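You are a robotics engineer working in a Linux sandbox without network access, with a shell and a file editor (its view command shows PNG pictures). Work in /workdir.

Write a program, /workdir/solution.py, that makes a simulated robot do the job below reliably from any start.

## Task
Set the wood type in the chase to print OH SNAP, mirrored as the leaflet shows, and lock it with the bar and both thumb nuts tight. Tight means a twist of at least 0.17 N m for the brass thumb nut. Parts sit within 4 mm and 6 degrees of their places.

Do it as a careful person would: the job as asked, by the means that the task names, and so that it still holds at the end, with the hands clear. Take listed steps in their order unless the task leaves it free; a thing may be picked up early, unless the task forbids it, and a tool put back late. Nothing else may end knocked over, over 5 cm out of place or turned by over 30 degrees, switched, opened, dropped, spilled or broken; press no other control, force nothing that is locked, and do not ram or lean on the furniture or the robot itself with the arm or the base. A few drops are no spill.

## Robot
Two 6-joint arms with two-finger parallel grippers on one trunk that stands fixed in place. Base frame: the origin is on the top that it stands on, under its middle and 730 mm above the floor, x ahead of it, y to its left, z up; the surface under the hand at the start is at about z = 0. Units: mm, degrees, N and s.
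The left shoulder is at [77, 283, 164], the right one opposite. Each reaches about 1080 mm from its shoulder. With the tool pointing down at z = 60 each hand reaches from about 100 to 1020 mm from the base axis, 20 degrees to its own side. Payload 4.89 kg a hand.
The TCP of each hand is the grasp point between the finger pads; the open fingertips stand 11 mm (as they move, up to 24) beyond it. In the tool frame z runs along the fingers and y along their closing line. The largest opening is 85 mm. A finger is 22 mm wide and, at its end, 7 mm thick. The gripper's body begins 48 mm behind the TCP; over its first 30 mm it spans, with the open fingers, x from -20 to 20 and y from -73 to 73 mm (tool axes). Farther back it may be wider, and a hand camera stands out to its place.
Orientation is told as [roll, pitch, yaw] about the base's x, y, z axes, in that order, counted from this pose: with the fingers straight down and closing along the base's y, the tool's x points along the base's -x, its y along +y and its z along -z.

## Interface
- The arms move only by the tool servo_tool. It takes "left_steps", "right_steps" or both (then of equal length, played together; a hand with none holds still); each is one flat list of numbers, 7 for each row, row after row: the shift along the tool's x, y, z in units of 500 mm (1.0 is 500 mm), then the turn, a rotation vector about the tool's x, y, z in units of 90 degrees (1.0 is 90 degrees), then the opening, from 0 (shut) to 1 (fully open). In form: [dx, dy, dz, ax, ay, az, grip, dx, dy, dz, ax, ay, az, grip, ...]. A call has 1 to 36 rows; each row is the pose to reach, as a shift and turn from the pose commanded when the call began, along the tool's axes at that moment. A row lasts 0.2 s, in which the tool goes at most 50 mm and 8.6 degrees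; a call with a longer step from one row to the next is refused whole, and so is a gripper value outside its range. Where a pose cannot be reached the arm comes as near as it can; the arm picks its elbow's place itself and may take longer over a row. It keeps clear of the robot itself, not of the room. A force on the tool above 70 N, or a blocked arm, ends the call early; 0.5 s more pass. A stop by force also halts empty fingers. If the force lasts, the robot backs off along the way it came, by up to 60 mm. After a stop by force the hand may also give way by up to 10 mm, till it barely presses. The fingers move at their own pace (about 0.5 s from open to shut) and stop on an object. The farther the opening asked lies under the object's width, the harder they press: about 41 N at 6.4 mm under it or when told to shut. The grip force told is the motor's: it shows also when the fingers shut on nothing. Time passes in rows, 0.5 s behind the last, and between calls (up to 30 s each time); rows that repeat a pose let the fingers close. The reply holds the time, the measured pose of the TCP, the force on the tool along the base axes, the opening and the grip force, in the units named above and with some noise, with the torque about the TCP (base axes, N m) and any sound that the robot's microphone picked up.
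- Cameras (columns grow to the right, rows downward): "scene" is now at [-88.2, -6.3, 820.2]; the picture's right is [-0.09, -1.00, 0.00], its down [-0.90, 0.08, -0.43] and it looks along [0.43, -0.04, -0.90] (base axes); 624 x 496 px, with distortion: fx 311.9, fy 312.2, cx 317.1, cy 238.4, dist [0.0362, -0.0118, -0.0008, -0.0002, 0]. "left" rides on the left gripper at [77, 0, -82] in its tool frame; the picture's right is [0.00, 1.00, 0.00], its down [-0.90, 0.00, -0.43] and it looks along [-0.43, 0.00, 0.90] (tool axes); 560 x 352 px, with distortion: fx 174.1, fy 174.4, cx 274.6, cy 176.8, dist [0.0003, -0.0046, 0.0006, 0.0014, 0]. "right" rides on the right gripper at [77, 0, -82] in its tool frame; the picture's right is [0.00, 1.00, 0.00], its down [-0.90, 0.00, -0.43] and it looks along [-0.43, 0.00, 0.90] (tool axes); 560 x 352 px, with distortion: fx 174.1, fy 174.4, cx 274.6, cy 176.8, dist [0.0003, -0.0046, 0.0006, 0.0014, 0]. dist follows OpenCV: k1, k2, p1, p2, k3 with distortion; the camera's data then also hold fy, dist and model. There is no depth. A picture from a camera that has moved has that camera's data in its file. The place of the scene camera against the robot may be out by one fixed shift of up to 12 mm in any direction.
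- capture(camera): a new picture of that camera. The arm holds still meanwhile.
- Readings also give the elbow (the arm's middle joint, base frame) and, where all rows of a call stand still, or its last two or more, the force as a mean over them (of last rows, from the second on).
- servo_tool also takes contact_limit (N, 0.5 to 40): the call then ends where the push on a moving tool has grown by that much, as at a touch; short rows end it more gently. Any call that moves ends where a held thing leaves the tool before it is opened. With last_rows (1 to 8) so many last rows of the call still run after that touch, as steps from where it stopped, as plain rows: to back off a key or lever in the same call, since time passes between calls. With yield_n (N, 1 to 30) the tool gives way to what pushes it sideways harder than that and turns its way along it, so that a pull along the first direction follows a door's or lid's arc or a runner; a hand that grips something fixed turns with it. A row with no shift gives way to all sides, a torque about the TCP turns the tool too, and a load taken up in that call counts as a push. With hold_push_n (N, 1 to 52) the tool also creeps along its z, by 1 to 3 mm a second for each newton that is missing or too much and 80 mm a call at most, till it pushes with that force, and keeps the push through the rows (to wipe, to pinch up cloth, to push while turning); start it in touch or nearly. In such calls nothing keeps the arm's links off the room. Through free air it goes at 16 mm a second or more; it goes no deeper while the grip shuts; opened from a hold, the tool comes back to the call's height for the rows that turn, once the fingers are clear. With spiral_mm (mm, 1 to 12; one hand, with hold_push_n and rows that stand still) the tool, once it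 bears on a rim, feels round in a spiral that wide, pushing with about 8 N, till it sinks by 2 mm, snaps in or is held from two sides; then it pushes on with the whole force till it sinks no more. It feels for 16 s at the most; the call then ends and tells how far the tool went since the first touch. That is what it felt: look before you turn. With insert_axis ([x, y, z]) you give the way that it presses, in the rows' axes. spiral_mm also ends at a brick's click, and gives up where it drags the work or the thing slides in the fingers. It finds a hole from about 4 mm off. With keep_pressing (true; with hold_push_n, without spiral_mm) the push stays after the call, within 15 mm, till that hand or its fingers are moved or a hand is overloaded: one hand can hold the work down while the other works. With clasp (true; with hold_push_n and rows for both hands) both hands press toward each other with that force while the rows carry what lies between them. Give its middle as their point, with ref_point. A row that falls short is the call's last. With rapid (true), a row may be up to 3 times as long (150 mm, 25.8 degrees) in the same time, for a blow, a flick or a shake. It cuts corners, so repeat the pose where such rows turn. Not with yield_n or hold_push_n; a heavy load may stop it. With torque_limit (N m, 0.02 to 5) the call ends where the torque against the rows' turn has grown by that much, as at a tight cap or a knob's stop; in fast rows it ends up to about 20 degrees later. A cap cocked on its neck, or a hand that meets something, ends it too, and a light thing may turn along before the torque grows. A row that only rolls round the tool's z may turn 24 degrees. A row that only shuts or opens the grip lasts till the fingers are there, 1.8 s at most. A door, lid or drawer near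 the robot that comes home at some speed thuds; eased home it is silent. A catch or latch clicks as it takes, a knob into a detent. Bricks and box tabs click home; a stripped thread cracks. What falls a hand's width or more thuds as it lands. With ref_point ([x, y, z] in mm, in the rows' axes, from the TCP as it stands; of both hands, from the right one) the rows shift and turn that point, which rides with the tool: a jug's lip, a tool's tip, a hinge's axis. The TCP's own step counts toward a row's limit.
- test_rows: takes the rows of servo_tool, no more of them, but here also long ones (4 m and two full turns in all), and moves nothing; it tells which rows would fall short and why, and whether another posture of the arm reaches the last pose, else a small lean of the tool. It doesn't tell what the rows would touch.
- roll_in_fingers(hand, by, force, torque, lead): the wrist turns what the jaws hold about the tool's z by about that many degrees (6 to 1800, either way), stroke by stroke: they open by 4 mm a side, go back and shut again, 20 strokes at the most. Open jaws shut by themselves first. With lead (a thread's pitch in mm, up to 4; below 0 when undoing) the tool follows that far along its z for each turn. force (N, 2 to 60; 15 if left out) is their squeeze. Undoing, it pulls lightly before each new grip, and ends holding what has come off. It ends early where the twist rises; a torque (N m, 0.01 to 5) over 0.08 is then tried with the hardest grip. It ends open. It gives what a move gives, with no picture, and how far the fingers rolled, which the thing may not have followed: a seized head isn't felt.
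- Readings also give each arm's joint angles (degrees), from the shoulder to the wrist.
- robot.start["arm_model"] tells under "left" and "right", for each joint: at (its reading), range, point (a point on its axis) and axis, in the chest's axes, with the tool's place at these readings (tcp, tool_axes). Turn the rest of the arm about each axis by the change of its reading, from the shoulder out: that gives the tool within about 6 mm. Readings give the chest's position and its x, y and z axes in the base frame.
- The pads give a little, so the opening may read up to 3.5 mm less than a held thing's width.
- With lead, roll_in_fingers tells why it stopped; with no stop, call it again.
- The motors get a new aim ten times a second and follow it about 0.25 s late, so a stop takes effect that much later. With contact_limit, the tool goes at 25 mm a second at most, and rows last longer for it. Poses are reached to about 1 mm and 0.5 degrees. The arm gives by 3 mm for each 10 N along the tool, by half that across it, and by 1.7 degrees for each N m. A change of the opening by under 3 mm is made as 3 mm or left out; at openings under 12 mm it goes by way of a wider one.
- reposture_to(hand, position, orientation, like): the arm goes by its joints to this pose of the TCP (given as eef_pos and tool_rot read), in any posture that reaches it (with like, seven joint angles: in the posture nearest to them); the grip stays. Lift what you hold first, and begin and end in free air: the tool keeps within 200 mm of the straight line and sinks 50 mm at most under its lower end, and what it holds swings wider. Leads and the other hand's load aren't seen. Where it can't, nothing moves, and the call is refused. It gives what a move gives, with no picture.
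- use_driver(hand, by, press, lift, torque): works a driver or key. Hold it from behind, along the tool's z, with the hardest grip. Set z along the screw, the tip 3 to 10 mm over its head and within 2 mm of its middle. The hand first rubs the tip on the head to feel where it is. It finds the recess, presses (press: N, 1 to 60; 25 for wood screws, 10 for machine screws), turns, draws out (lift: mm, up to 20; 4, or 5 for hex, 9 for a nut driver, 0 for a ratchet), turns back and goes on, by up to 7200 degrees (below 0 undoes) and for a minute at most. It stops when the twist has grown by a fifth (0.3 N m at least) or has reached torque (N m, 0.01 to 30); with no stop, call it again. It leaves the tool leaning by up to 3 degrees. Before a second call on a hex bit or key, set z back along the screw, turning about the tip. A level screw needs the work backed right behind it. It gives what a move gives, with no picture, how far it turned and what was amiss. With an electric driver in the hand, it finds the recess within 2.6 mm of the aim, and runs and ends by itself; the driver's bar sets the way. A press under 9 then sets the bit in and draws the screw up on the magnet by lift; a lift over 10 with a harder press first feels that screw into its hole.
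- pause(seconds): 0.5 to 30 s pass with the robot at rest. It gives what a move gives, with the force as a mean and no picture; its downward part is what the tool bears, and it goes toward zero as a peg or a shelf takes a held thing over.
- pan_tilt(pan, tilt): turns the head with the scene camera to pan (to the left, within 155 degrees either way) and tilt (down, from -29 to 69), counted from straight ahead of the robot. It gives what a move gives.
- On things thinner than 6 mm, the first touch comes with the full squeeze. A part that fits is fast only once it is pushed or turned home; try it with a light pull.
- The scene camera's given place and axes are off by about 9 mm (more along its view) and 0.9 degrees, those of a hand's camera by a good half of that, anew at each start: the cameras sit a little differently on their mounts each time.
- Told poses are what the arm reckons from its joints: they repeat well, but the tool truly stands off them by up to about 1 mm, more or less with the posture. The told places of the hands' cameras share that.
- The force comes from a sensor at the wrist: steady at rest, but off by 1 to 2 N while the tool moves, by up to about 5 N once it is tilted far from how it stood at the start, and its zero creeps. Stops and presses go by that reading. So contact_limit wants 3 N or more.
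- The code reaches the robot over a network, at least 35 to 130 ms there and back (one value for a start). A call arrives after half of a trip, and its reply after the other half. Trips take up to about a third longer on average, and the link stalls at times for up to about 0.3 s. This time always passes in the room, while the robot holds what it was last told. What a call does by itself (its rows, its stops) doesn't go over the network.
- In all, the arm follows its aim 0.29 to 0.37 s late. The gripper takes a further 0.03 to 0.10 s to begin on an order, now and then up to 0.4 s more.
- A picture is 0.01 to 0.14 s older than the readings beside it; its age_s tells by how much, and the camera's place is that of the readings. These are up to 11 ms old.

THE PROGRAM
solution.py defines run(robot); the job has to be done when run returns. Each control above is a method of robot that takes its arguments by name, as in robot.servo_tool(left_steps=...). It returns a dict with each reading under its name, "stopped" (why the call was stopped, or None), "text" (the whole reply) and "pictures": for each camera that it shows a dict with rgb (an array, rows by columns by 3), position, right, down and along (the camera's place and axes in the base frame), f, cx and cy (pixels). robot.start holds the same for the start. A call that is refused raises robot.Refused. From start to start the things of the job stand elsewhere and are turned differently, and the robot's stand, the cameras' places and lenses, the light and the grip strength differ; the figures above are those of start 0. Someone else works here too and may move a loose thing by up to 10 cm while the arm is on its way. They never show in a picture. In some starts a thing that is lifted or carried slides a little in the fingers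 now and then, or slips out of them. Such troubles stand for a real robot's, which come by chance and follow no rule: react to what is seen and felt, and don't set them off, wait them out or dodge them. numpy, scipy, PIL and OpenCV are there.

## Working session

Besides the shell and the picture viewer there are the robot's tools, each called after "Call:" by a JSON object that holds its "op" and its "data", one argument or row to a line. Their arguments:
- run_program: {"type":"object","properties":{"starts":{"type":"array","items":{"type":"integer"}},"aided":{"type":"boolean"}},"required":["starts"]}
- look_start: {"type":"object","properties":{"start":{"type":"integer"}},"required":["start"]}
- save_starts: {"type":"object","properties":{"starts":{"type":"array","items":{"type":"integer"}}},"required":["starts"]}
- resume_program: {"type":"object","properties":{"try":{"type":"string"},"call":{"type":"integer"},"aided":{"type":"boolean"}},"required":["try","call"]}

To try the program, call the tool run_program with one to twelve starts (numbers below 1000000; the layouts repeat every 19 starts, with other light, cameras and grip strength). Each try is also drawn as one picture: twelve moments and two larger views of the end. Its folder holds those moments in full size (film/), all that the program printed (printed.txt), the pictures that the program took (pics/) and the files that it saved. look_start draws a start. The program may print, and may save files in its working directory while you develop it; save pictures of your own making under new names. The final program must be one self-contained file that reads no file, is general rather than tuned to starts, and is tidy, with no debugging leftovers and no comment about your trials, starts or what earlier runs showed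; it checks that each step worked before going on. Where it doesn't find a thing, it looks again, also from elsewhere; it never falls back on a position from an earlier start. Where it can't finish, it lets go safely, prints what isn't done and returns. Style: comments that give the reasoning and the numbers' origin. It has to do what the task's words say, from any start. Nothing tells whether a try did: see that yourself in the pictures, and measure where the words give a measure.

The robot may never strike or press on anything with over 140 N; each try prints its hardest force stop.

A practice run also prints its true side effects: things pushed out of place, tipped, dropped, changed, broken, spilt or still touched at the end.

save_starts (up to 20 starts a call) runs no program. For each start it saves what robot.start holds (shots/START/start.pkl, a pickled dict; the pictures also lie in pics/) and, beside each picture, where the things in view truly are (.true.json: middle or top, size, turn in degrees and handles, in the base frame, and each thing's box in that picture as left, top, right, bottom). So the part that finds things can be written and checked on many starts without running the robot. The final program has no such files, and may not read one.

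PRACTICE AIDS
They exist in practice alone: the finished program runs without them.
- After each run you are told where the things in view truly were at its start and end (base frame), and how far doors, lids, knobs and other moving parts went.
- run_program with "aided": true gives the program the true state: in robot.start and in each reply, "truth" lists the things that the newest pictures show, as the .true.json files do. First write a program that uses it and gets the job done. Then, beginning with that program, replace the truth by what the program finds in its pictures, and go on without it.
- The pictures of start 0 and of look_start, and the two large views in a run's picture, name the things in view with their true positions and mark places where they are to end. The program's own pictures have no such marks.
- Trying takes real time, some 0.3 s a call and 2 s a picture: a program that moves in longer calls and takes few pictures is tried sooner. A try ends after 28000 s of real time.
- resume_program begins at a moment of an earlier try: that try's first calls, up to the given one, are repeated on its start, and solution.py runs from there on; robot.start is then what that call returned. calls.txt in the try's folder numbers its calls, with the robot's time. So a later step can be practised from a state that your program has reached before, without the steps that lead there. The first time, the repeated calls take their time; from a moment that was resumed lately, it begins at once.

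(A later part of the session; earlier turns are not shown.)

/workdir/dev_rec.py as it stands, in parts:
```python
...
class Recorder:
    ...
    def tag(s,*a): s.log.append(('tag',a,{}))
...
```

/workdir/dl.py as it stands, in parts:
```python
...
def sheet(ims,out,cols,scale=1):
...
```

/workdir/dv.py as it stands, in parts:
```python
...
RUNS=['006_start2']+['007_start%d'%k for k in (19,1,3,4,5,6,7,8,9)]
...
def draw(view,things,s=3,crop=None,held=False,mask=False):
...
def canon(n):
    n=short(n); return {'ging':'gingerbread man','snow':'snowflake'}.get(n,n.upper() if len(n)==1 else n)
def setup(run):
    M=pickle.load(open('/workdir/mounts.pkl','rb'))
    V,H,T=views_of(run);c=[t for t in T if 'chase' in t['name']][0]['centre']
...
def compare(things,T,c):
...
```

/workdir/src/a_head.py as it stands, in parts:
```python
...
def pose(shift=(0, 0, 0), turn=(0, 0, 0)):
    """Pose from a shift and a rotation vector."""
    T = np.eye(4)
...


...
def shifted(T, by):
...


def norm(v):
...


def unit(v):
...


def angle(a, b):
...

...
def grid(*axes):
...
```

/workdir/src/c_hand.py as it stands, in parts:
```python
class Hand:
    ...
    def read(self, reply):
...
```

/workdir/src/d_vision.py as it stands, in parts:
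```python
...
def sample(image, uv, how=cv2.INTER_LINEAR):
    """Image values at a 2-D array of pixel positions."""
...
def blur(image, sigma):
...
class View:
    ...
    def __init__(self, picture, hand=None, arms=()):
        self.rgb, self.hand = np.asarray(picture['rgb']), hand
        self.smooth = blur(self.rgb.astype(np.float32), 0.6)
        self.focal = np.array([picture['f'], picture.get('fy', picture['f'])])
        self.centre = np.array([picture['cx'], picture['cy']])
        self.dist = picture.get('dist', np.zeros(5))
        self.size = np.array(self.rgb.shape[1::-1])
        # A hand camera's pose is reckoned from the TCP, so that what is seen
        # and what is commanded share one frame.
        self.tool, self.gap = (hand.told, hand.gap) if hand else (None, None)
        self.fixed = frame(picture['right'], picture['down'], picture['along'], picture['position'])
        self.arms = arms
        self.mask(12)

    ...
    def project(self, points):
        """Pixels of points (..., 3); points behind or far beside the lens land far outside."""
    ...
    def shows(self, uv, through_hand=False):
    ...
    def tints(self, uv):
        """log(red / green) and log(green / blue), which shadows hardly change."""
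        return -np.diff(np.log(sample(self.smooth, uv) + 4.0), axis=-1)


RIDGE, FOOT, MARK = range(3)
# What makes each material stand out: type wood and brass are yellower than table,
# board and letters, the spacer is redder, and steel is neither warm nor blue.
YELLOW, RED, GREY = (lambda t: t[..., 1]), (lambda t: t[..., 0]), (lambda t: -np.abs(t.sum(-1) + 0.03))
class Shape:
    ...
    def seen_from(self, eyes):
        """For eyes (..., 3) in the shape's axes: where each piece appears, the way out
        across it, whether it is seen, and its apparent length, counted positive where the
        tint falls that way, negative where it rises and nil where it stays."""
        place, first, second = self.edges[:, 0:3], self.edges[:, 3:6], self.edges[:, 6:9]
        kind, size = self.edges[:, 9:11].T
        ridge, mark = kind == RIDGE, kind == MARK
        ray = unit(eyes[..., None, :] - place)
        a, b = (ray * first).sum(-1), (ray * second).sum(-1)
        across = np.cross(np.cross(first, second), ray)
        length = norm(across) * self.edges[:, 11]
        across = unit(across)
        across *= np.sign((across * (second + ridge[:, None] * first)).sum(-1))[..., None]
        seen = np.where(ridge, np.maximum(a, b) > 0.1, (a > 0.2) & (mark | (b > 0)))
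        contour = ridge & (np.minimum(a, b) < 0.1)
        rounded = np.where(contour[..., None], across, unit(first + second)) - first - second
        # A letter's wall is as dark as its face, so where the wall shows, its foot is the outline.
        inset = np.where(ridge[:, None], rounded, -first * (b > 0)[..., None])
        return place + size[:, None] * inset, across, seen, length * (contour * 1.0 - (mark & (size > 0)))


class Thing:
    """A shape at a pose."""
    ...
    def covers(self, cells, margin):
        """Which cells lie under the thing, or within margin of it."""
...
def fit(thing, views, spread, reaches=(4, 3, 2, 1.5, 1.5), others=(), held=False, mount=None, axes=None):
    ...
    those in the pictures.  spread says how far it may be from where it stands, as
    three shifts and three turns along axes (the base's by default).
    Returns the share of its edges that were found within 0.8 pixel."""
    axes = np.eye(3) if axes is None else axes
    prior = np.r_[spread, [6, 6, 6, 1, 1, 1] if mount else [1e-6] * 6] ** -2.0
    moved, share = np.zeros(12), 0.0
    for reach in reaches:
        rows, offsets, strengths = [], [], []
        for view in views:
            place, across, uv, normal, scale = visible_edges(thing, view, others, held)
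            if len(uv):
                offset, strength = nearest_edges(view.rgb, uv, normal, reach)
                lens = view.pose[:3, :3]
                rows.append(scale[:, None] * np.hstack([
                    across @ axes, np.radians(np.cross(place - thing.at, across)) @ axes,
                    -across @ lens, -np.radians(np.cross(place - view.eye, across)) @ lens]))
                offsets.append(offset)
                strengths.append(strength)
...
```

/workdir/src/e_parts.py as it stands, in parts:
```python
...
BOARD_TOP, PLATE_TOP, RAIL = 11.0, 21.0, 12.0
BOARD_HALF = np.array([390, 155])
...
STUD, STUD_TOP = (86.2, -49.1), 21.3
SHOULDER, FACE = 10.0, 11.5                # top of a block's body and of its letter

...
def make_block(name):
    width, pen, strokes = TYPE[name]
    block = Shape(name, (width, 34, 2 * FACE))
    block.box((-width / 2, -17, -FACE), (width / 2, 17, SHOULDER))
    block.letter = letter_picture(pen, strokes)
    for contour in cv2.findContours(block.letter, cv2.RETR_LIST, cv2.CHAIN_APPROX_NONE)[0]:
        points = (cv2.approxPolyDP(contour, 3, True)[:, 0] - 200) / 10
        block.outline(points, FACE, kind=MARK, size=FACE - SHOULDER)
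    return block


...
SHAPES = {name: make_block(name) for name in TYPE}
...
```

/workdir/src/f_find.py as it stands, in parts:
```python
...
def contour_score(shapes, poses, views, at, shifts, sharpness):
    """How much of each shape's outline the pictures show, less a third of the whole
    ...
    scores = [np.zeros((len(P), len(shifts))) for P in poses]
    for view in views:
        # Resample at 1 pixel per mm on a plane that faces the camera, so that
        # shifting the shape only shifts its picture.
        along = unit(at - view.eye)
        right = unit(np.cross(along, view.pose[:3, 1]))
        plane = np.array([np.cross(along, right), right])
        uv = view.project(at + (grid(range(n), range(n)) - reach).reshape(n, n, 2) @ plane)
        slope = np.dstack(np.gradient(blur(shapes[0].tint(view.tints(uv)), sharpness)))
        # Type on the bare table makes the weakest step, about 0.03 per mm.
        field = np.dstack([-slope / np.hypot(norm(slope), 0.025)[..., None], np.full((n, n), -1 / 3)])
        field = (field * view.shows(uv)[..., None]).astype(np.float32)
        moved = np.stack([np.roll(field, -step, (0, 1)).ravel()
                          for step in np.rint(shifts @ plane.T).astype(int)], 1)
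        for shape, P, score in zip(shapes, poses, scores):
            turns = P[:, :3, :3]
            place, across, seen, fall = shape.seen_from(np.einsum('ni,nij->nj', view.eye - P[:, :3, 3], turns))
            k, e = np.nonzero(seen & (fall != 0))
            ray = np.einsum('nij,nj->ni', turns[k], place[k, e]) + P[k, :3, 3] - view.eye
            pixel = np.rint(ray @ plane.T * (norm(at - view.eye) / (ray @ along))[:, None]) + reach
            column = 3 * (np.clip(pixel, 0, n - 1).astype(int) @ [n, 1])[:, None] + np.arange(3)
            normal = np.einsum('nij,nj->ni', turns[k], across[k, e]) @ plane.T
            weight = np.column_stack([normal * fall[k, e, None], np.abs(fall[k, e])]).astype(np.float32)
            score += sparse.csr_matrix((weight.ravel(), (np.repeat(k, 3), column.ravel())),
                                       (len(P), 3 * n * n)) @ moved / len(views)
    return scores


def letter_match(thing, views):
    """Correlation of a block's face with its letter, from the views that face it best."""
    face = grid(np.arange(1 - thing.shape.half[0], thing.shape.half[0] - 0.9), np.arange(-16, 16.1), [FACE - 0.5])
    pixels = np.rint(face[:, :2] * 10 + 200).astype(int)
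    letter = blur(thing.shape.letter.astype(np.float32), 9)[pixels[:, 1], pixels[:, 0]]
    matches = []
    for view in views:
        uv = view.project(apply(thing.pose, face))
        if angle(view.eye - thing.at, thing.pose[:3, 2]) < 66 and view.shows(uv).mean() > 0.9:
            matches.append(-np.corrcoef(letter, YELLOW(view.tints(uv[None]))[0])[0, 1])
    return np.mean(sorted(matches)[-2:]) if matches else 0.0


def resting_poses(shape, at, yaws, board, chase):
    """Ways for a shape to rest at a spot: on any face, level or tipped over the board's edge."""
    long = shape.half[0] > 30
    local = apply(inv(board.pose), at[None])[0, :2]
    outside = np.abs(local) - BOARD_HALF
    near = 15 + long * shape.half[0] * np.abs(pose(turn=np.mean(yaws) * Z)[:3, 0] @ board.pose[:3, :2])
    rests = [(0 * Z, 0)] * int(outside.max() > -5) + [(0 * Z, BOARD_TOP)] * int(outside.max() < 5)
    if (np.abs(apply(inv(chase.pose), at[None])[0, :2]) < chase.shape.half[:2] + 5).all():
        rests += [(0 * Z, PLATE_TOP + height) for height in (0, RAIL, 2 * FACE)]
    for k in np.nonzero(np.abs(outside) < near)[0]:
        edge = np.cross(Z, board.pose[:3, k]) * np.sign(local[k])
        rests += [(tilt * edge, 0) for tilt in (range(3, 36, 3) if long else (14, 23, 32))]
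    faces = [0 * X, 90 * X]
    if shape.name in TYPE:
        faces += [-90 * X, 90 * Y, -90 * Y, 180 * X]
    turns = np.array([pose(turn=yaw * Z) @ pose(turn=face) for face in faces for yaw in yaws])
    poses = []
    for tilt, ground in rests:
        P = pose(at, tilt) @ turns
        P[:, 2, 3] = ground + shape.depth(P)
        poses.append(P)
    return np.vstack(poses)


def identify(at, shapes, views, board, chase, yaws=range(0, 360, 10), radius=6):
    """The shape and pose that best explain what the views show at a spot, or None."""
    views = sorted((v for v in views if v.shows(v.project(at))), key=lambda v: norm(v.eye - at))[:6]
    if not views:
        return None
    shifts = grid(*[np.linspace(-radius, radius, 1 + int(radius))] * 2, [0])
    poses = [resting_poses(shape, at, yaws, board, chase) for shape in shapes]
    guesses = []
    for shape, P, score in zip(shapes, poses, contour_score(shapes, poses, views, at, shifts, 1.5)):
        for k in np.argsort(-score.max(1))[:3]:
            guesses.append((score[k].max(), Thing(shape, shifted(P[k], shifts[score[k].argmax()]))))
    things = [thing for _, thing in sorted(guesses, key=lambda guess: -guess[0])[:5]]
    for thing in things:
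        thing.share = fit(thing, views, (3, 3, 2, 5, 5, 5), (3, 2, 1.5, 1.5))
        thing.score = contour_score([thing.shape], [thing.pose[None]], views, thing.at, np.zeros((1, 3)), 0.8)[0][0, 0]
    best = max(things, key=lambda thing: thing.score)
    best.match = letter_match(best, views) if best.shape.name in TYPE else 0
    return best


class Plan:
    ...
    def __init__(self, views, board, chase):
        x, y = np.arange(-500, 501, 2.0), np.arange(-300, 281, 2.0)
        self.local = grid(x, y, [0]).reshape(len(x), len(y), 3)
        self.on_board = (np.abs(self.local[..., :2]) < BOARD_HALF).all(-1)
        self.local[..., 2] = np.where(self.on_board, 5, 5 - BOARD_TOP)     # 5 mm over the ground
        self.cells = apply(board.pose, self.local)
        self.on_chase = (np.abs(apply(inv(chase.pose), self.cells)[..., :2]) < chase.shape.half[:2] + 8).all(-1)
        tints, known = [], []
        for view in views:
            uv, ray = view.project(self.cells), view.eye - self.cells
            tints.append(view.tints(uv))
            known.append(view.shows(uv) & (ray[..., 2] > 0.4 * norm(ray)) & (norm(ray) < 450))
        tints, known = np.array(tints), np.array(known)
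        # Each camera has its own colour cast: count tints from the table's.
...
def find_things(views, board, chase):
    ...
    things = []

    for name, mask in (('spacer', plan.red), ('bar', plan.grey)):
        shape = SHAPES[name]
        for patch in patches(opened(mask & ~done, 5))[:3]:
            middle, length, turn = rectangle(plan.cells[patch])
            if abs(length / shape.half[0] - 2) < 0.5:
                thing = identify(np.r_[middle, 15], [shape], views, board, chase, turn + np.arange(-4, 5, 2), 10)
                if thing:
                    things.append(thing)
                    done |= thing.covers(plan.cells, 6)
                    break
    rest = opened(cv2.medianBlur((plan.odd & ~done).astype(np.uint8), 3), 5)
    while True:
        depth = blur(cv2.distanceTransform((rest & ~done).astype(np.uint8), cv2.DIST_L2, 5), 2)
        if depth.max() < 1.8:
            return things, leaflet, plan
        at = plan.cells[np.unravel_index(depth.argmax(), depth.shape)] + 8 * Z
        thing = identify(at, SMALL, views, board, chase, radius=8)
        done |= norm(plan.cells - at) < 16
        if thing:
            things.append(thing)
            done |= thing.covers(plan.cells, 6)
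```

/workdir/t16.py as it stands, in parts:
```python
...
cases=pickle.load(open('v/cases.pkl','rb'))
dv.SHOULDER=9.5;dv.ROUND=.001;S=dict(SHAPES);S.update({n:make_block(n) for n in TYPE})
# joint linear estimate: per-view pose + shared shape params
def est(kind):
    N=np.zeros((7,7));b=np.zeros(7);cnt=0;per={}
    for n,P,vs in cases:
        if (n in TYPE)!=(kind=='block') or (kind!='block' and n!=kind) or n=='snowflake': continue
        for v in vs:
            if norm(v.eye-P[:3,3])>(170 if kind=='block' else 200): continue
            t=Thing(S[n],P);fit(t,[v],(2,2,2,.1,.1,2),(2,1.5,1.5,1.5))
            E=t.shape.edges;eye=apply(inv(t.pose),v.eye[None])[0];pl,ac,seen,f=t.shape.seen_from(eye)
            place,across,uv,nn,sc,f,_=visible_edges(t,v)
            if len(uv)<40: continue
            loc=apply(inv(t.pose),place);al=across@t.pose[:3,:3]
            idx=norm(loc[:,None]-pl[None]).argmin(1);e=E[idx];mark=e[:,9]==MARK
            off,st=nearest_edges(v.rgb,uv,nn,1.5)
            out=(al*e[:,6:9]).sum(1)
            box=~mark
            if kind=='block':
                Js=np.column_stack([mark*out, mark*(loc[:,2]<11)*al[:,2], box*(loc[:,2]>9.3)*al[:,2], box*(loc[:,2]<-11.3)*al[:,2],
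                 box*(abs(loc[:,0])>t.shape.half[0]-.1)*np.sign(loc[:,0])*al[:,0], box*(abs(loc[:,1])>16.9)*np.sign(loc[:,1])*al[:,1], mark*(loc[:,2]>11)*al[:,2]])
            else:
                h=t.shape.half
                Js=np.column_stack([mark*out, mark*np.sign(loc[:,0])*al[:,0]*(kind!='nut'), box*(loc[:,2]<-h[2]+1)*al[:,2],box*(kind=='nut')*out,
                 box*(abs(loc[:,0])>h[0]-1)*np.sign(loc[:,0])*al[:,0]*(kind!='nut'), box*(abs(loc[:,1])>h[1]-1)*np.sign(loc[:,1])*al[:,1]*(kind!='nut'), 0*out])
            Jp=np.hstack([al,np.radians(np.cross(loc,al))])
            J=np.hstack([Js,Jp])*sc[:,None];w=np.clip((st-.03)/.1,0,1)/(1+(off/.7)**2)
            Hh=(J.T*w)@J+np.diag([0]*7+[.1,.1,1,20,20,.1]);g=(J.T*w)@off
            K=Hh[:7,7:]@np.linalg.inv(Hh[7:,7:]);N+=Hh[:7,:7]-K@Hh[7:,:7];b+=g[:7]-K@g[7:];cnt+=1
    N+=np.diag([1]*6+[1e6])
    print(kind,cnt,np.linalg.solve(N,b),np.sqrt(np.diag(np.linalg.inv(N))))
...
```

View /workdir/v/a.png

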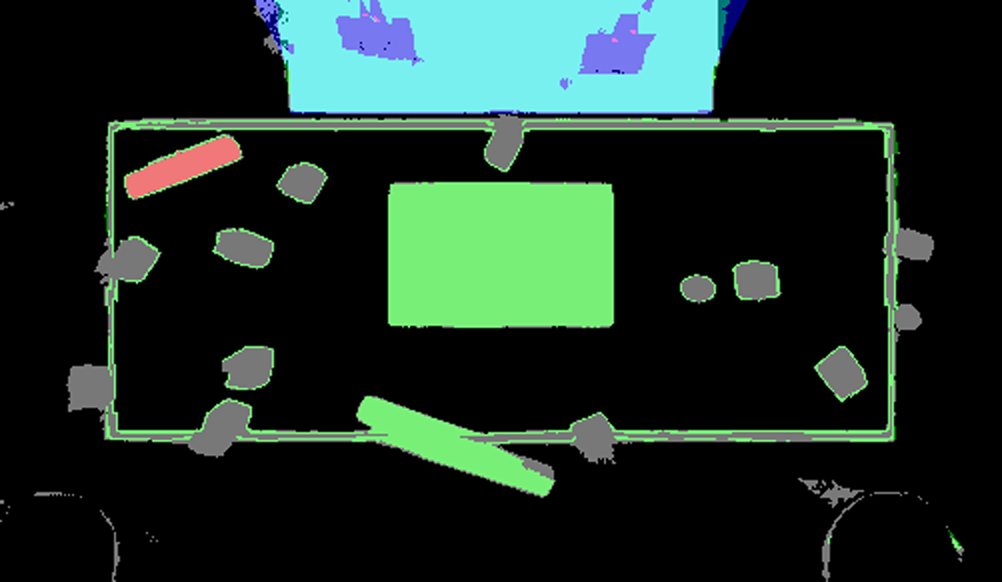

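```bash
cd /workdir; cat > t19.py <<'E'
from dv import *
V,H,T,board,chase=setup(RUNS[1]);vs=[v for v in V if v.tag[0] in('cal','survey')]
ims=[]
for x in T[:4]:
    at=np.array(x['centre']);views=sorted((v for v in vs if v.shows(v.project(at))), key=lambda v: norm(v.eye - at))[:6]
    sh=SHAPES[canon(x['name'])];P=pose(at,(0,0,x['yaw']))
    print(x['name'],[contour_score([sh],[P[None]],views,at,np.zeros((1,3)),s)[0].item() for s in (.8,1.5)],[int(norm(v.eye-at)) for v in views],[int(angle(v.eye-at,Z)) for v in views],letter_match(Thing(sh,P),views))
    for v in views[:3]:
        n=61;along = unit(at - v.eye);right = unit(np.cross(along, v.pose[:3, 1]));plane = np.array([np.cross(along, right), right])
        uv = v.project(at + (grid(range(n), range(n)) - 30).reshape(n, n, 2) @ plane)
        ims+=[sample(v.rgb,uv),np.clip(100+170*YELLOW(v.tints(uv)),0,255).astype('u1')]
sheet(ims,'v/a.png',6,3)
e=SHAPES['!'].edges;print(e[e[:,9]==MARK][:3])
E
python t19.py | cut -c1-200
```

```text
gingerbread man block [-0.7588674426078796, 4.487786650657654] [236, 264, 286, 332, 354, 420] [11, 28, 36, 45, 49, 66] 0.7312247729500103
letter o block [-22.52263069152832, -14.216809049248695] [247, 251, 255, 283, 299, 306] [17, 20, 22, 33, 38, 58] 0.8093892844861608
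letter h block [-18.974249944090843, -16.605365872383118] [249, 259, 260, 340, 435, 450] [17, 23, 24, 45, 56, 58] 0.36878938203634015
snowflake block [-33.3763108253479, -23.86354899406433] [246, 314, 416, 489, 530] [11, 39, 54, 69, 73] 0.19429032984225467
[[-2.6  -2.88 11.5   0.    0.    1.    1.    0.    0.    2.    1.5   3.23]
 [-2.6   0.15 11.5   0.    0.    1.    1.    0.    0.    2.    1.5   3.23]
 [-2.6   3.18 11.5   0.    0.    1.    1.    0.    0.    2.    1.5   3.23]]
```

View /workdir/v/a.png

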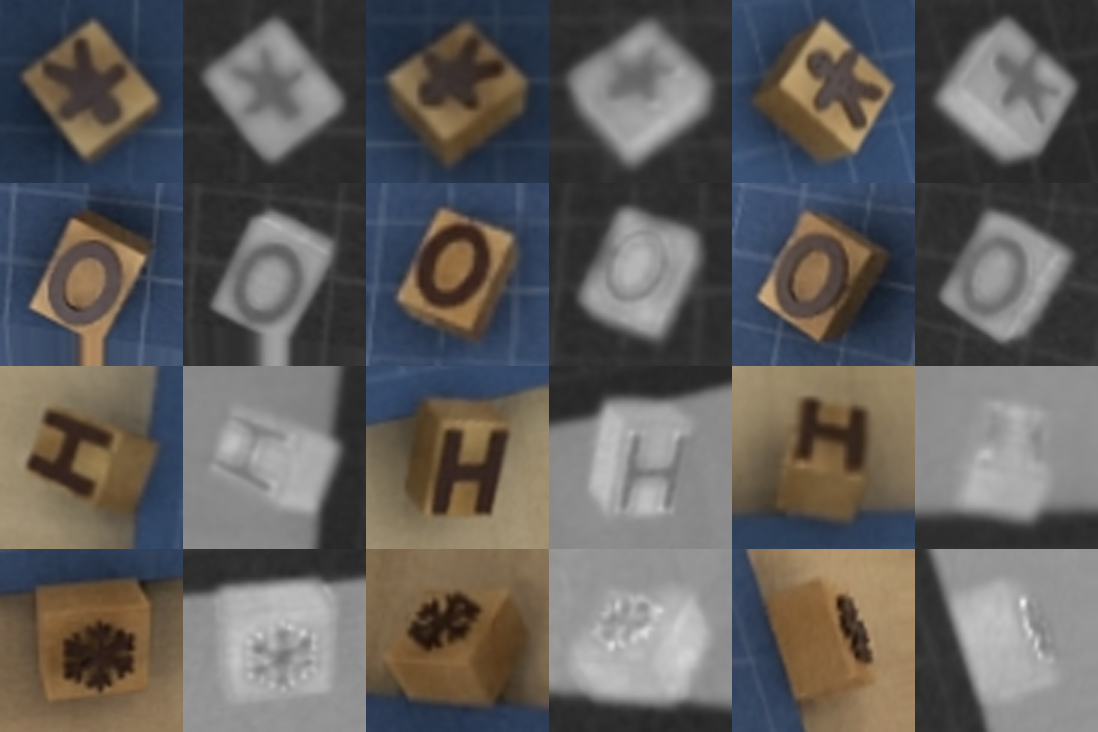

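```bash
cd /workdir; python - <<'E'
s=open('src/e_parts.py').read()
s=s.replace("True)[:, 0]","True)[::-1, 0]")
open('src/e_parts.py','w').write(s)
s=open('src/d_vision.py').read()
s=s.replace('''        return -np.diff(np.log(sample(self.smooth, uv) + 4.0), axis=-1)
''','''        return -np.diff(sample(self.logs, uv), axis=-1)

    def brightness(self, uv):
        return sample(self.logs, uv)[..., 0]
''').replace("self.smooth = blur(self.rgb.astype(np.float32), 0.6)","self.logs = np.log(blur(self.rgb.astype(np.float32), 0.5) + 4)")
s=s.replace('''counted positive where the
        tint falls that way, negative where it rises and nil where it stays."""''','''positive on the contour, negative on
        a letter and nil elsewhere."""''')
s=s.replace("# board and letters, the spacer","# and board, the spacer").replace("yellower than table,\n","yellower than table\n")
open('src/d_vision.py','w').write(s)
s=open('src/f_find.py').read()
a=s.index("        slope = np.dstack");b=s.index("        moved = np.stack")
s=s[:a]+'''        # Contours are told by tint (type on the bare table makes the weakest step, about
        # 0.03 per mm), letters by brightness.  Steeper steps count no more than those.
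        field = [np.full((n, n, 1), -1 / 3)]
        for image, clear in ((shapes[0].tint(view.tints(uv)), 0.025), (view.brightness(uv), 0.08)):
            slope = np.dstack(np.gradient(blur(image, sharpness)))
            field.append(-slope / np.hypot(norm(slope), clear)[..., None])
        field = (np.dstack(field) * view.shows(uv)[..., None]).astype(np.float32)
'''+s[b:]
s=s.replace("            column = 3 * (np.clip(pixel, 0, n - 1).astype(int) @ [n, 1])[:, None] + np.arange(3)\n","            column = (np.clip(pixel, 0, n - 1).astype(int) @ [5 * n, 5])[:, None] + np.where(\n                fall[k, e, None] > 0, [1, 2, 0], [3, 4, 0])\n")
s=s.replace("(len(P), 3 * n * n))","(len(P), 5 * n * n))")
s=s.replace("YELLOW(view.tints(uv[None]))[0]","view.brightness(uv[None])[0]")
s=s.replace('''        self.on_board = (np.abs(self.local[..., :2]) < BOARD_HALF).all(-1)
        self.local[..., 2] = np.where(self.on_board, 5, 5 - BOARD_TOP)     # 5 mm over the ground
''','''        outside = (np.abs(self.local[..., :2]) - BOARD_HALF).max(-1)
        self.on_board = outside < 0
        # 5 mm over the ground, but level with the board's edge so that the edge stays sharp.
        self.local[..., 2] = np.clip(-outside / 4, 5 - BOARD_TOP, 5)
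''')
open('src/f_find.py','w').write(s)
E
sed -i 's/place,across,uv,nn,sc,f,_=/place,across,uv,nn,sc=/; s/dv.SHOULDER=9.5/dv.SHOULDER=9.5/; /^print(.hole/,$d' t16.py; sed -i "s/^cases=.*/cases=[]\nfor run in RUNS:\n    V,H,T,_,_=setup(run)\n    for x in T:\n        if 'block' in x['name'] and x['tilt']==0: c=np.array(x['centre']);c[2]=22.5 if c[2]>17 else 11.5;cases.append((canon(x['name']),pose(c,(0,0,x['yaw'])),[v for v in V[1:] if v.shows(v.project(c)) and norm(v.eye-c)<170 and angle(v.eye-c,Z)<55]))/" t16.py; python t16.py; time timeout 500 python t18.py 0 1
```

```text
pen/2, letter foot z, shoulder z, bottom z, halfw, halfd
block 157 [ 0.02 -0.11 -0.21  0.    0.01 -0.02  0.  ] [0.02 0.1  0.07 0.13 0.02 0.02 0.  ]
006_start2 53s ok 12 leaf [0. 1. 0.] w 418 | min match 0.00 min share 0.50 scores [('spa', 142), ('bar', 188), ('nut', 32), ('nut', 40)]
   BAD P->O at [ 159. -294.   12.] d [-1.6  2.  -0.5] tilt 89/90 dyaw 0 score 42 share 0.51 match 0.00
   BAD H->E at [ 405. -396.   13.] d [-1.2 -1.6  0.5] tilt 87/90 dyaw 0 score 55 share 0.47 match 0.53
   BAD !->A at [487. -11.  19.] d [-11.3  -2.6   3.7] tilt 32/0 dyaw 4 score 36 share 0.24 match 0.00
   BAD ginge->nut at [ 164. -107.   12.] d [27.   6.1 10.7] tilt 88/0 dyaw -72 score -2 share 0.22 match 0.00
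   BAD N->! at [185. 389.   8.] d [ 11.7 -14.3  14.8] tilt 89/0 dyaw 10 score 8 share 0.28 match 0.00
   BAD O->A at [495. 363.  12.] d [-10.4 -16.2  11.3] tilt 177/0 dyaw 52 score 3 share 0.28 match 0.00
   BAD S->snowf at [487. -90.  15.] d [-11.1   6.5   8.4] tilt 178/0 dyaw -87 score 4 share 0.38 match 0.00
   BAD O->nut at [588. 248.  11.] d [-103.2   99.2   12. ] tilt 88/0 dyaw -48 score -9 share 0.18 match 0.00
   BAD A->nut at [334. 274.  23.] d [ -7.1 -16.9  -0.2] tilt 89/0 dyaw -165 score -6 share 0.35 match 0.00
   BAD snowf->nut at [150. 292.  12.] d [16.5 -7.6  5.4] tilt 89/90 dyaw 0 score -2 share 0.16 match 0.00
   BAD ginge->nut at [  53. -112.   12.] d [138.   11.   11.3] tilt 90/0 dyaw 87 score -17 share 0.00 match 0.00
   BAD O->nut at [548. 241.  13.] d [-63.4 106.1  10.3] tilt 84/0 dyaw -55 score -6 share 0.36 match 0.00
007_start19 44s ok 11 leaf [0. 0. 0.] w 420 | min match 0.90 min share 0.65 scores [('spa', 133), ('bar', 205), ('nut', 44)]
   BAD snowf->E at [242. 381.  14.] d [ 0.3 -3.5  3.3] tilt 171/22 dyaw -5 score 32 share 0.44 match 0.00
   BAD S->E at [477. -32.  21.] d [-2.  -0.6  2.1] tilt 93/0 dyaw -47 score 62 share 0.55 match 0.00
   BAD H->O at [ 382. -438.   12.] d [-0.7  1.   5.2] tilt 174/24 dyaw 3 score 27 share 0.44 match 0.00
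   BAD nut->nut at [ 310. -435.    9.] d [-1.7  0.8 -4.2] tilt 24/0 dyaw 0 score 34 share 0.48 match 0.00
   BAD N->nut at [181. 272.  11.] d [ 23.4 -32.3  11.5] tilt 88/0 dyaw 20 score 0 share 0.22 match 0.00
   BAD bar->nut at [174.  37.  11.] d [ 11.8 -23.3   4.9] tilt 89/12 dyaw 3 score -10 share 0.12 match 0.00
   BAD T->ginge at [263. 233.  24.] d [ -2.9 -18.   -0.9] tilt 178/0 dyaw -178 score -8 share 0.35 match 0.00
   BAD ginge->nut at [ 127. -366.   11.] d [129.2  -3.1  11.7] tilt 88/0 dyaw -79 score -3 share 0.26 match 0.00
   BAD bar->nut at [188.  99.  24.] d [ -1.7 -85.1  -7.9] tilt 83/12 dyaw 21 score 6 share 0.17 match 0.00

real	0m55.206s
user	1m36.375s
sys	0m3.091s
```

```bash
cd /workdir; sed -i 's/SHOULDER, FACE = 10.0, 11.5/SHOULDER, FACE = 9.5, 11.5 /' src/e_parts.py; cat > t19.py <<'E'
from dv import *
ims=[]
for run,names in ((RUNS[1],['snowflake','S','H','nut']),(RUNS[0],['!','H','P'])):
  V,H,T,board,chase=setup(run);vs=[v for v in V if v.tag[0] in('cal','survey')]
  for x in T:
    if canon(x['name']) not in names or x['centre'][2]==16: continue
    at=np.array(x['centre']);views=sorted((v for v in vs if v.shows(v.project(at))), key=lambda v: norm(v.eye - at))[:6]
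    sh=SHAPES[canon(x['name'])];shifts = grid(*[np.linspace(-8, 8, 9)] * 2, [0])
    P=resting_poses(sh,at+[1,1,0],range(0,360,10),board,chase);sc=contour_score([sh],[P],views,at,shifts,1.5)[0]
    til=np.degrees(np.arccos(P[:,2,2].clip(-1,1)));out=[]
    for m in (abs(til-x['tilt'])<6,til>-1):
        k=np.where(m,sc.max(1),-1e3).argmax();t=Thing(sh,shifted(P[k],shifts[sc[k].argmax()]));sh_=fit(t,views,(3,3,2,5,5,5),(3,2,1.5,1.5))
        out.append((round(til[k]),round(sc[k].max()),round(sh_,2),[round(contour_score([sh],[t.pose[None]],[v],t.at,np.zeros((1,3)),.8)[0].item()) for v in views]))
        if len(out)==1: ims+=[draw(v,[t],4,(at,26)) for v in views[:6]]+[np.zeros((8,8,3),'u1')]*(6-len(views))
    print(x['name'],[int(norm(v.eye-at)) for v in views],out)
sheet(ims,'v/a.png',6)
E
python t19.py | cut -c1-250
```

```text
letter h block [249, 259, 260, 340, 435, 450] [(0, -7, np.float64(0.37), [39, -1, 57, 11, -30, -6]), (180, 22, np.float64(0.43), [57, 26, 40, 28, 5, 11])]
snowflake block [246, 314, 416, 489, 530] [(0, -27, np.float64(0.39), [11, 8, -42, -26, 21]), (180, 25, np.float64(0.32), [32, 60, -10, 28, 2])]
letter s block [169, 174, 202, 203, 205, 206] [(0, 80, np.float64(0.79), [111, 81, 96, 109, 124, 108]), (0, 80, np.float64(0.79), [111, 81, 96, 109, 124, 108])]
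brass thumb nut [251, 270, 290, 409, 434, 466] [(0, 28, np.float64(0.7), [48, 46, 42, 8, 8, 11]), (23, 34, np.float64(0.45), [45, 42, 40, 30, 23, 29])]
letter h block [263, 275, 343, 447, 453, 526] [(90, 45, np.float64(0.62), [51, 54, 58, 59, 27, 15]), (90, 45, np.float64(0.62), [51, 54, 58, 59, 27, 15])]
letter p block [278, 282, 357, 373, 383, 385] [(90, 40, np.float64(0.54), [25, 26, 19, 55, 47, 48]), (180, 41, np.float64(0.48), [49, 42, 31, 46, 56, 45])]
exclamation mark block [184, 197, 198, 206, 212, 215] [(0, 39, np.float64(0.63), [95, 55, 47, 62, 49, 39]), (180, 41, np.float64(0.62), [58, 43, 28, 42, 31, 30])]
```

View /workdir/v/a.png

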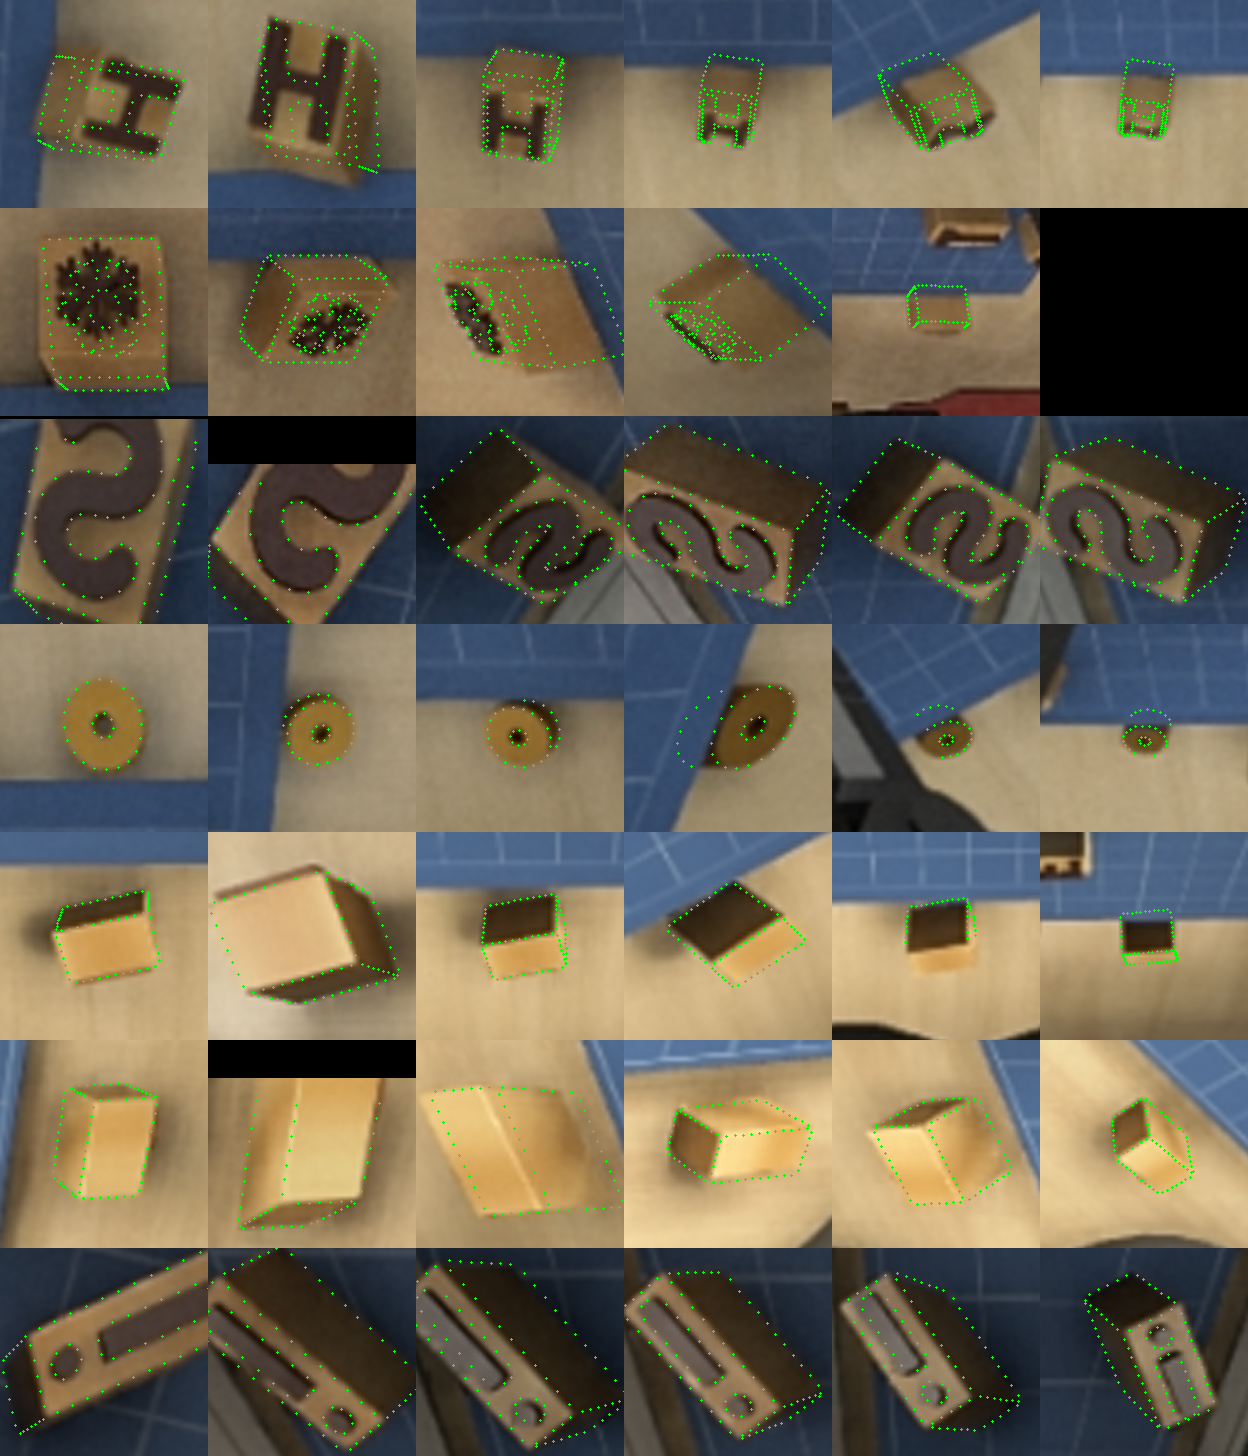

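```bash
cd /workdir; python - <<'E'
s=open('src/d_vision.py').read()
s=s.replace('''    def brightness(self, uv):
        return sample(self.logs, uv)[..., 0]
''','''    def woodiness(self, uv):
        """High on type wood, low on a letter, which is darker or, where it glints, greyer."""
        return sample(self.logs, uv) @ np.float32([1, 1, -1])
''')
open('src/d_vision.py','w').write(s)
s=open('src/f_find.py').read()
s=s.replace("view.brightness(","view.woodiness(").replace("letters by brightness","letters also by brightness")
s=s.replace("near = 15 + long","near = 27 + long")
s=s.replace("    for view in views:\n        # Resample","    trust = np.array([norm(view.eye - at) for view in views]) ** -3\n    for view, share in zip(views, trust / trust.sum()):\n        # Resample").replace("@ moved / len(views)","@ moved * share")
s=s.replace("key=lambda v: norm(v.eye - at))[:6]","key=lambda v: norm(v.eye - at))[:5]")
a=s.index("    guesses = []");b=s.index("    for thing in things:\n        thing.share")
s=s[:a]+'''    guesses = {}
    for shape, P, score in zip(shapes, poses, contour_score(shapes, poses, views, at, shifts, 1.5)):
        # A letter scores low till it is fitted closely, so the best guesses that show
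        # one (1) go on to the fit whatever those that hide it (0) have scored.
        shown = (P[:, :3, 2] @ unit(np.array([v.eye for v in views]) - at).T).max(1) > 0.4
        for k in np.argsort(-score.max(1)):
            rivals = guesses.setdefault((shape.name, int(shown[k])), [])
            if len(rivals) < 1 + 2 * (shape.name not in TYPE):
                rivals.append((score[k].max(), Thing(shape, shifted(P[k], shifts[score[k].argmax()]))))
    things = []
    for shown, count in ((1, 5), (0, 2)):
        rivals = [guess for key, some in guesses.items() if key[1] == shown for guess in some]
        things += [thing for _, thing in sorted(rivals, key=lambda guess: -guess[0])[:count]]
'''+s[b:]
s=s.replace("(3, 2, 1.5, 1.5))\n        thing.score","(3, 2, 1.5, 1.5), [board.slab()])\n        thing.score")
s=s.replace("depth.max() < 1.8","depth.max() < 2.3").replace("        if thing:\n            things.append(thing)\n            done |= thing.covers(plan.cells, 6)\n\n","        if thing and thing.score > 15:\n            things.append(thing)\n            done |= thing.covers(plan.cells, 10)\n\n")
s=s.replace("board.slab()","(shifted(board.pose, -8 * Z), np.r_[BOARD_HALF - 2, 5])")
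open('src/f_find.py','w').write(s)
E
time timeout 560 python t18.py
```

```text
006_start2 46s ok 11 leaf [0. 1. 0.] w 418 | min match 0.00 min share 0.55 scores [('spa', 161), ('nut', 41), ('nut', 41)]
   BAD bar->bar at [165.  57.   8.] d [-1.6  1.  -2.3] tilt 3/0 dyaw 0 score 179 share 0.68 match 0.00
   BAD P->O at [ 159. -294.   13.] d [-1.5  1.9 -0.6] tilt 88/90 dyaw 0 score 35 share 0.53 match 0.00
   BAD H->T at [ 405. -396.   12.] d [-1.5 -2.   0.6] tilt 87/90 dyaw 0 score 62 share 0.53 match 0.11
   BAD !->A at [485. -11.  16.] d [-8.6 -2.9  7. ] tilt 157/0 dyaw 171 score 33 share 0.34 match 0.00
007_start19 42s ok 13 leaf [0. 0. 0.] w 420 | min match 0.71 min share 0.64 scores [('spa', 151), ('nut', 45), ('nut', 41)]
   BAD bar->bar at [184.  16.  14.] d [ 1.9 -1.7  1.5] tilt 10/12 dyaw 0 score 201 share 0.78 match 0.00
   BAD S->P at [477. -33.  22.] d [-1.6 -0.3  1.2] tilt 2/0 dyaw 0 score 75 share 0.50 match 0.34
007_start1 39s ok 13 leaf [0. 1. 0.] w 422 | min match 0.85 min share 0.64 scores [('spa', 165), ('bar', 224), ('nut', 44)]
   BAD H->O at [ 526. -179.   13.] d [-0.3  0.   0.2] tilt 87/90 dyaw 0 score 58 share 0.75 match 0.00
   BAD nut->nut at [478.  -2.  14.] d [-2.5  0.8  2.2] tilt 59/0 dyaw 0 score 44 share 0.28 match 0.00
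007_start3 36s ok 13 leaf [ 2. -1.  0.] w 418 | min match 0.79 min share 0.52 scores [('spa', 150), ('bar', 206), ('nut', 46), ('nut', 45)]
   BAD snowf->A at [191. 195.  18.] d [ 3.  -2.8  5.4] tilt 126/0 dyaw -2 score 32 share 0.46 match 0.00
   BAD P->S at [ 158. -289.   10.] d [ 0.3 -0.4  2.2] tilt 176/90 dyaw 0 score 47 share 0.56 match 0.00
007_start4 41s ok 14 leaf [2. 0. 0.] w 417 | min match 0.77 min share 0.54 scores [('spa', 154), ('bar', 147), ('nut', 43), ('nut', 42)]
   BAD !->! at [348. 200.  22.] d [ 0.  -2.4  1.4] tilt 1/0 dyaw 0 score 79 share 0.53 match 0.73
007_start5 43s ok 13 leaf [-0.  0.  0.] w 422 | min match 0.75 min share 0.63 scores [('spa', 137), ('bar', 161), ('nut', 40), ('nut', 44)]
   BAD ginge->! at [124. -20.  13.] d [-4.  -0.1  4. ] tilt 156/21 dyaw -90 score 42 share 0.61 match 0.00
   BAD H->A at [ 483. -301.   12.] d [0.4 1.  0.6] tilt 89/90 dyaw 0 score 33 share 0.68 match 0.00
   MISSED snowflake block [242.0, 209.0, 23.0]
007_start6 30s ok 13 leaf [1. 1. 0.] w 418 | min match 0.79 min share 0.49 scores [('spa', 154), ('bar', 187), ('nut', 45), ('nut', 40)]
   BAD N->N at [122.  18.  16.] d [2.9 0.7 1.2] tilt 22/24 dyaw 0 score 57 share 0.60 match 0.00
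   BAD !->! at [ 353. -129.   22.] d [-1.4  1.5  1.5] tilt 0/0 dyaw 0 score 79 share 0.63 match 0.76
007_start7 29s ok 13 leaf [0. 1. 0.] w 418 | min match 0.74 min share 0.35 scores [('spa', 144), ('nut', 44)]
   BAD bar->bar at [180.  36.  12.] d [ 0.8 -1.6  2.2] tilt 22/22 dyaw 0 score 155 share 0.67 match 0.00
   BAD nut->! at [ 490. -141.   14.] d [-4.9  2.3  1.8] tilt 90/0 dyaw 0 score 44 share 0.29 match 0.00
007_start8 29s ok 14 leaf [-2. -1.  0.] w 418 | min match 0.66 min share 0.49 scores [('spa', 147), ('bar', 236), ('nut', 43), ('nut', 46)]
   BAD P->H at [ 160. -141.   12.] d [ 1.  -0.2 -0.4] tilt 88/90 dyaw 0 score 63 share 0.67 match 0.00
007_start9 30s ok 14 leaf [0. 1. 0.] w 418 | min match 0.77 min share 0.51 scores [('spa', 155), ('bar', 211), ('nut', 44), ('nut', 44)]
   BAD ginge->T at [ 169. -223.   15.] d [2.5 1.6 0.8] tilt 13/24 dyaw 177 score 39 share 0.43 match 0.59

real	3m32.363s
user	5m58.538s
sys	0m12.791s
```

```bash
cd /workdir; cat > t20.py <<'E'
from dv import *
from multiprocessing import Pool
def one(run):
    V,H,T,board,chase=setup(run);G={};rng=np.random.default_rng(1);out=[]
    for v in V:
        if v.tag[0]=='close': G.setdefault((v.tag[1]['name'],tuple(v.tag[1]['centre']),v.side),[]).append(v)
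    for (n,c,s),vs in G.items():
        n=canon(n);x=vs[0].tag[1];at=np.array(c)+rng.uniform(-6,6,3)*[1,1,.5]
        if n in('bar','spacer'): t=identify(at,[SHAPES[n]],vs[:3],board,chase,x['yaw']+1+np.arange(-4,5,2),10)
        else: t=identify(at,SMALL,vs[:3] if x['tilt']>60 else vs[:2],board,chase,radius=10)
        if t: ok,txt=compare([t],[x],chase.at)[0];out.append((ok,run[4:]+' %d '%len(vs)+txt,t.shape.name,t.score,t.share,t.match))
    return out
with Pool(2) as p: R=sum(p.map(one,RUNS),[])
print(len(R))
for r in R:
    if not r[0] or (r[2] in TYPE and r[5]<.8) or r[4]<.55: print(r[1])
for k in ('nut','bar','spacer'): print(k,[(round(r[3]),round(float(r[4]),2)) for r in R if r[0] and r[2]==k])
E
time timeout 570 python t20.py
```

```text
70
start2 1 BAD snowf->snowf at [172. 282.  20.] d [-5.5  2.1 -3.5] tilt 111/90 dyaw 0 score 30 share 0.27 match 0.00
start2 3 BAD H->P at [ 404. -397.   14.] d [-0.4 -1.4 -0.9] tilt 84/90 dyaw 0 score 32 share 0.30 match 0.00
start2 1 ok  P->P at [ 157. -294.   11.] d [0.4 1.7 1. ] tilt 88/90 dyaw 0 score 68 share 0.74 match 0.00
start2 4 ok  !->! at [477. -14.  22.] d [-1.   0.4  1. ] tilt 0/0 dyaw 0 score 81 share 0.84 match 0.73
start1 2 BAD H->ginge at [ 524. -180.   13.] d [ 1.6  0.5 -0.5] tilt 90/90 dyaw 0 score 38 share 0.37 match 0.00
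start3 1 ok  P->P at [ 158. -289.   12.] d [-0.1  0.1  0.2] tilt 88/90 dyaw 0 score 70 share 0.71 match 0.00
start3 4 ok  nut->nut at [ 296. -281.   17.] d [ 0.3  0.3 -0.8] tilt 2/0 dyaw 0 score 48 share 0.50 match 0.00
start4 1 BAD snowf->ginge at [123. 285.  19.] d [-1.3  3.3 -1.9] tilt 32/23 dyaw 84 score 65 share 0.42 match 0.00
start4 4 BAD N->N at [158. 137.  20.] d [-3.1 -0.8  2.5] tilt 11/0 dyaw 0 score 113 share 0.74 match 0.94
start4 4 ok  S->S at [429. -90.  22.] d [-0.1 -0.   0.7] tilt 0/0 dyaw 0 score 86 share 0.73 match 0.78
start4 2 ok  P->P at [ 180. -291.   22.] d [0.1 0.1 0.7] tilt 0/0 dyaw 0 score 121 share 0.65 match 0.77
start5 3 BAD snowf->nut at [192. 198.  23.] d [-6.5 -8.9  0.1] tilt 86/0 dyaw 74 score -7 share 0.32 match 0.00
start5 2 ok  N->N at [122. 269.  11.] d [-0.1 -0.4  0.5] tilt 0/0 dyaw 0 score 77 share 0.79 match 0.50
start5 3 BAD H->S at [ 483. -300.   12.] d [ 0.4 -0.4  1. ] tilt 177/90 dyaw 0 score 44 share 0.64 match 0.00
start8 4 BAD P->S at [ 161. -141.   11.] d [ 0.  -0.4  0.6] tilt 179/90 dyaw 0 score 25 share 0.64 match 0.00
nut [(47, 0.75), (48, 0.5), (45, 0.58), (44, 0.8), (49, 0.74), (47, 0.62), (41, 0.58), (49, 0.75)]
bar [(254, 0.69), (223, 0.89), (268, 0.66), (260, 0.72), (236, 0.58), (234, 0.85), (160, 0.75), (247, 0.67)]
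spacer [(165, 0.74), (164, 0.84), (166, 0.74)]
real	0m45.418s
user	1m12.760s
sys	0m6.208s
```

```bash
cd /workdir; cat > t21.py <<'E'
from dv import *
ims=[]
for run,names in ((RUNS[0],['snowflake','H']),(RUNS[2],['H']),(RUNS[4],['snowflake','N']),(RUNS[5],['N','H']),(RUNS[8],['P'])):
    V,H,T,board,chase=setup(run)
    for n in names:
        vs=[v for v in V if v.tag[0]=='close' and canon(v.tag[1]['name'])==n][:4];at=np.array(vs[0].tag[1]['centre'])
        t=identify(at,SMALL,vs,board,chase,radius=10);print(run,n,compare([t],[vs[0].tag[1]],chase.at)[0][1],[(int(norm(v.eye-at)),int(angle(v.eye-at,Z))) for v in vs])
        ims+=[draw(v,[t],2,(at,50),mask=True) for v in vs]+[np.zeros((8,8,3),'u1')]*(4-len(vs))
sheet(ims,'v/a.png',8)
E
python t21.py
```

```text
006_start2 snowflake BAD snowf->ginge at [172. 281.  20.] d [-4.6  2.9 -3. ] tilt 111/90 dyaw 0 score 30 share 0.27 match 0.00 [(169, 34)]
006_start2 H BAD H->S at [ 405. -398.   12.] d [-0.6 -0.1  0.5] tilt 177/90 dyaw 0 score 35 share 0.77 match 0.00 [(158, 13), (157, 12), (158, 13)]
007_start1 H BAD H->ginge at [ 525. -180.   14.] d [ 1.2  1.3 -1.4] tilt 87/90 dyaw 0 score 44 share 0.48 match 0.00 [(169, 34), (170, 14)]
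007_start4 snowflake BAD snowf->ginge at [123. 283.  19.] d [-1.4  4.8 -2.2] tilt 33/23 dyaw 79 score 68 share 0.46 match 0.00 [(158, 52)]
007_start4 N ok  N->N at [156. 136.  23.] d [-1.   0.1  0.3] tilt 0/0 dyaw 0 score 115 share 0.81 match 0.95 [(158, 12), (158, 12), (158, 12), (158, 12)]
007_start5 N ok  N->N at [122. 269.  11.] d [-0.1 -0.4  0.5] tilt 0/0 dyaw 0 score 76 share 0.79 match 0.49 [(148, 52), (149, 53)]
007_start5 H BAD H->S at [ 483. -300.   12.] d [ 0.4 -0.4  1.1] tilt 177/90 dyaw 0 score 44 share 0.62 match 0.00 [(165, 14), (165, 13), (165, 13)]
007_start8 P BAD P->A at [ 161. -141.   10.] d [-0.1 -0.5  2.1] tilt 90/90 dyaw 0 score 18 share 0.78 match 0.00 [(152, 13), (152, 12), (151, 13), (152, 12)]
```

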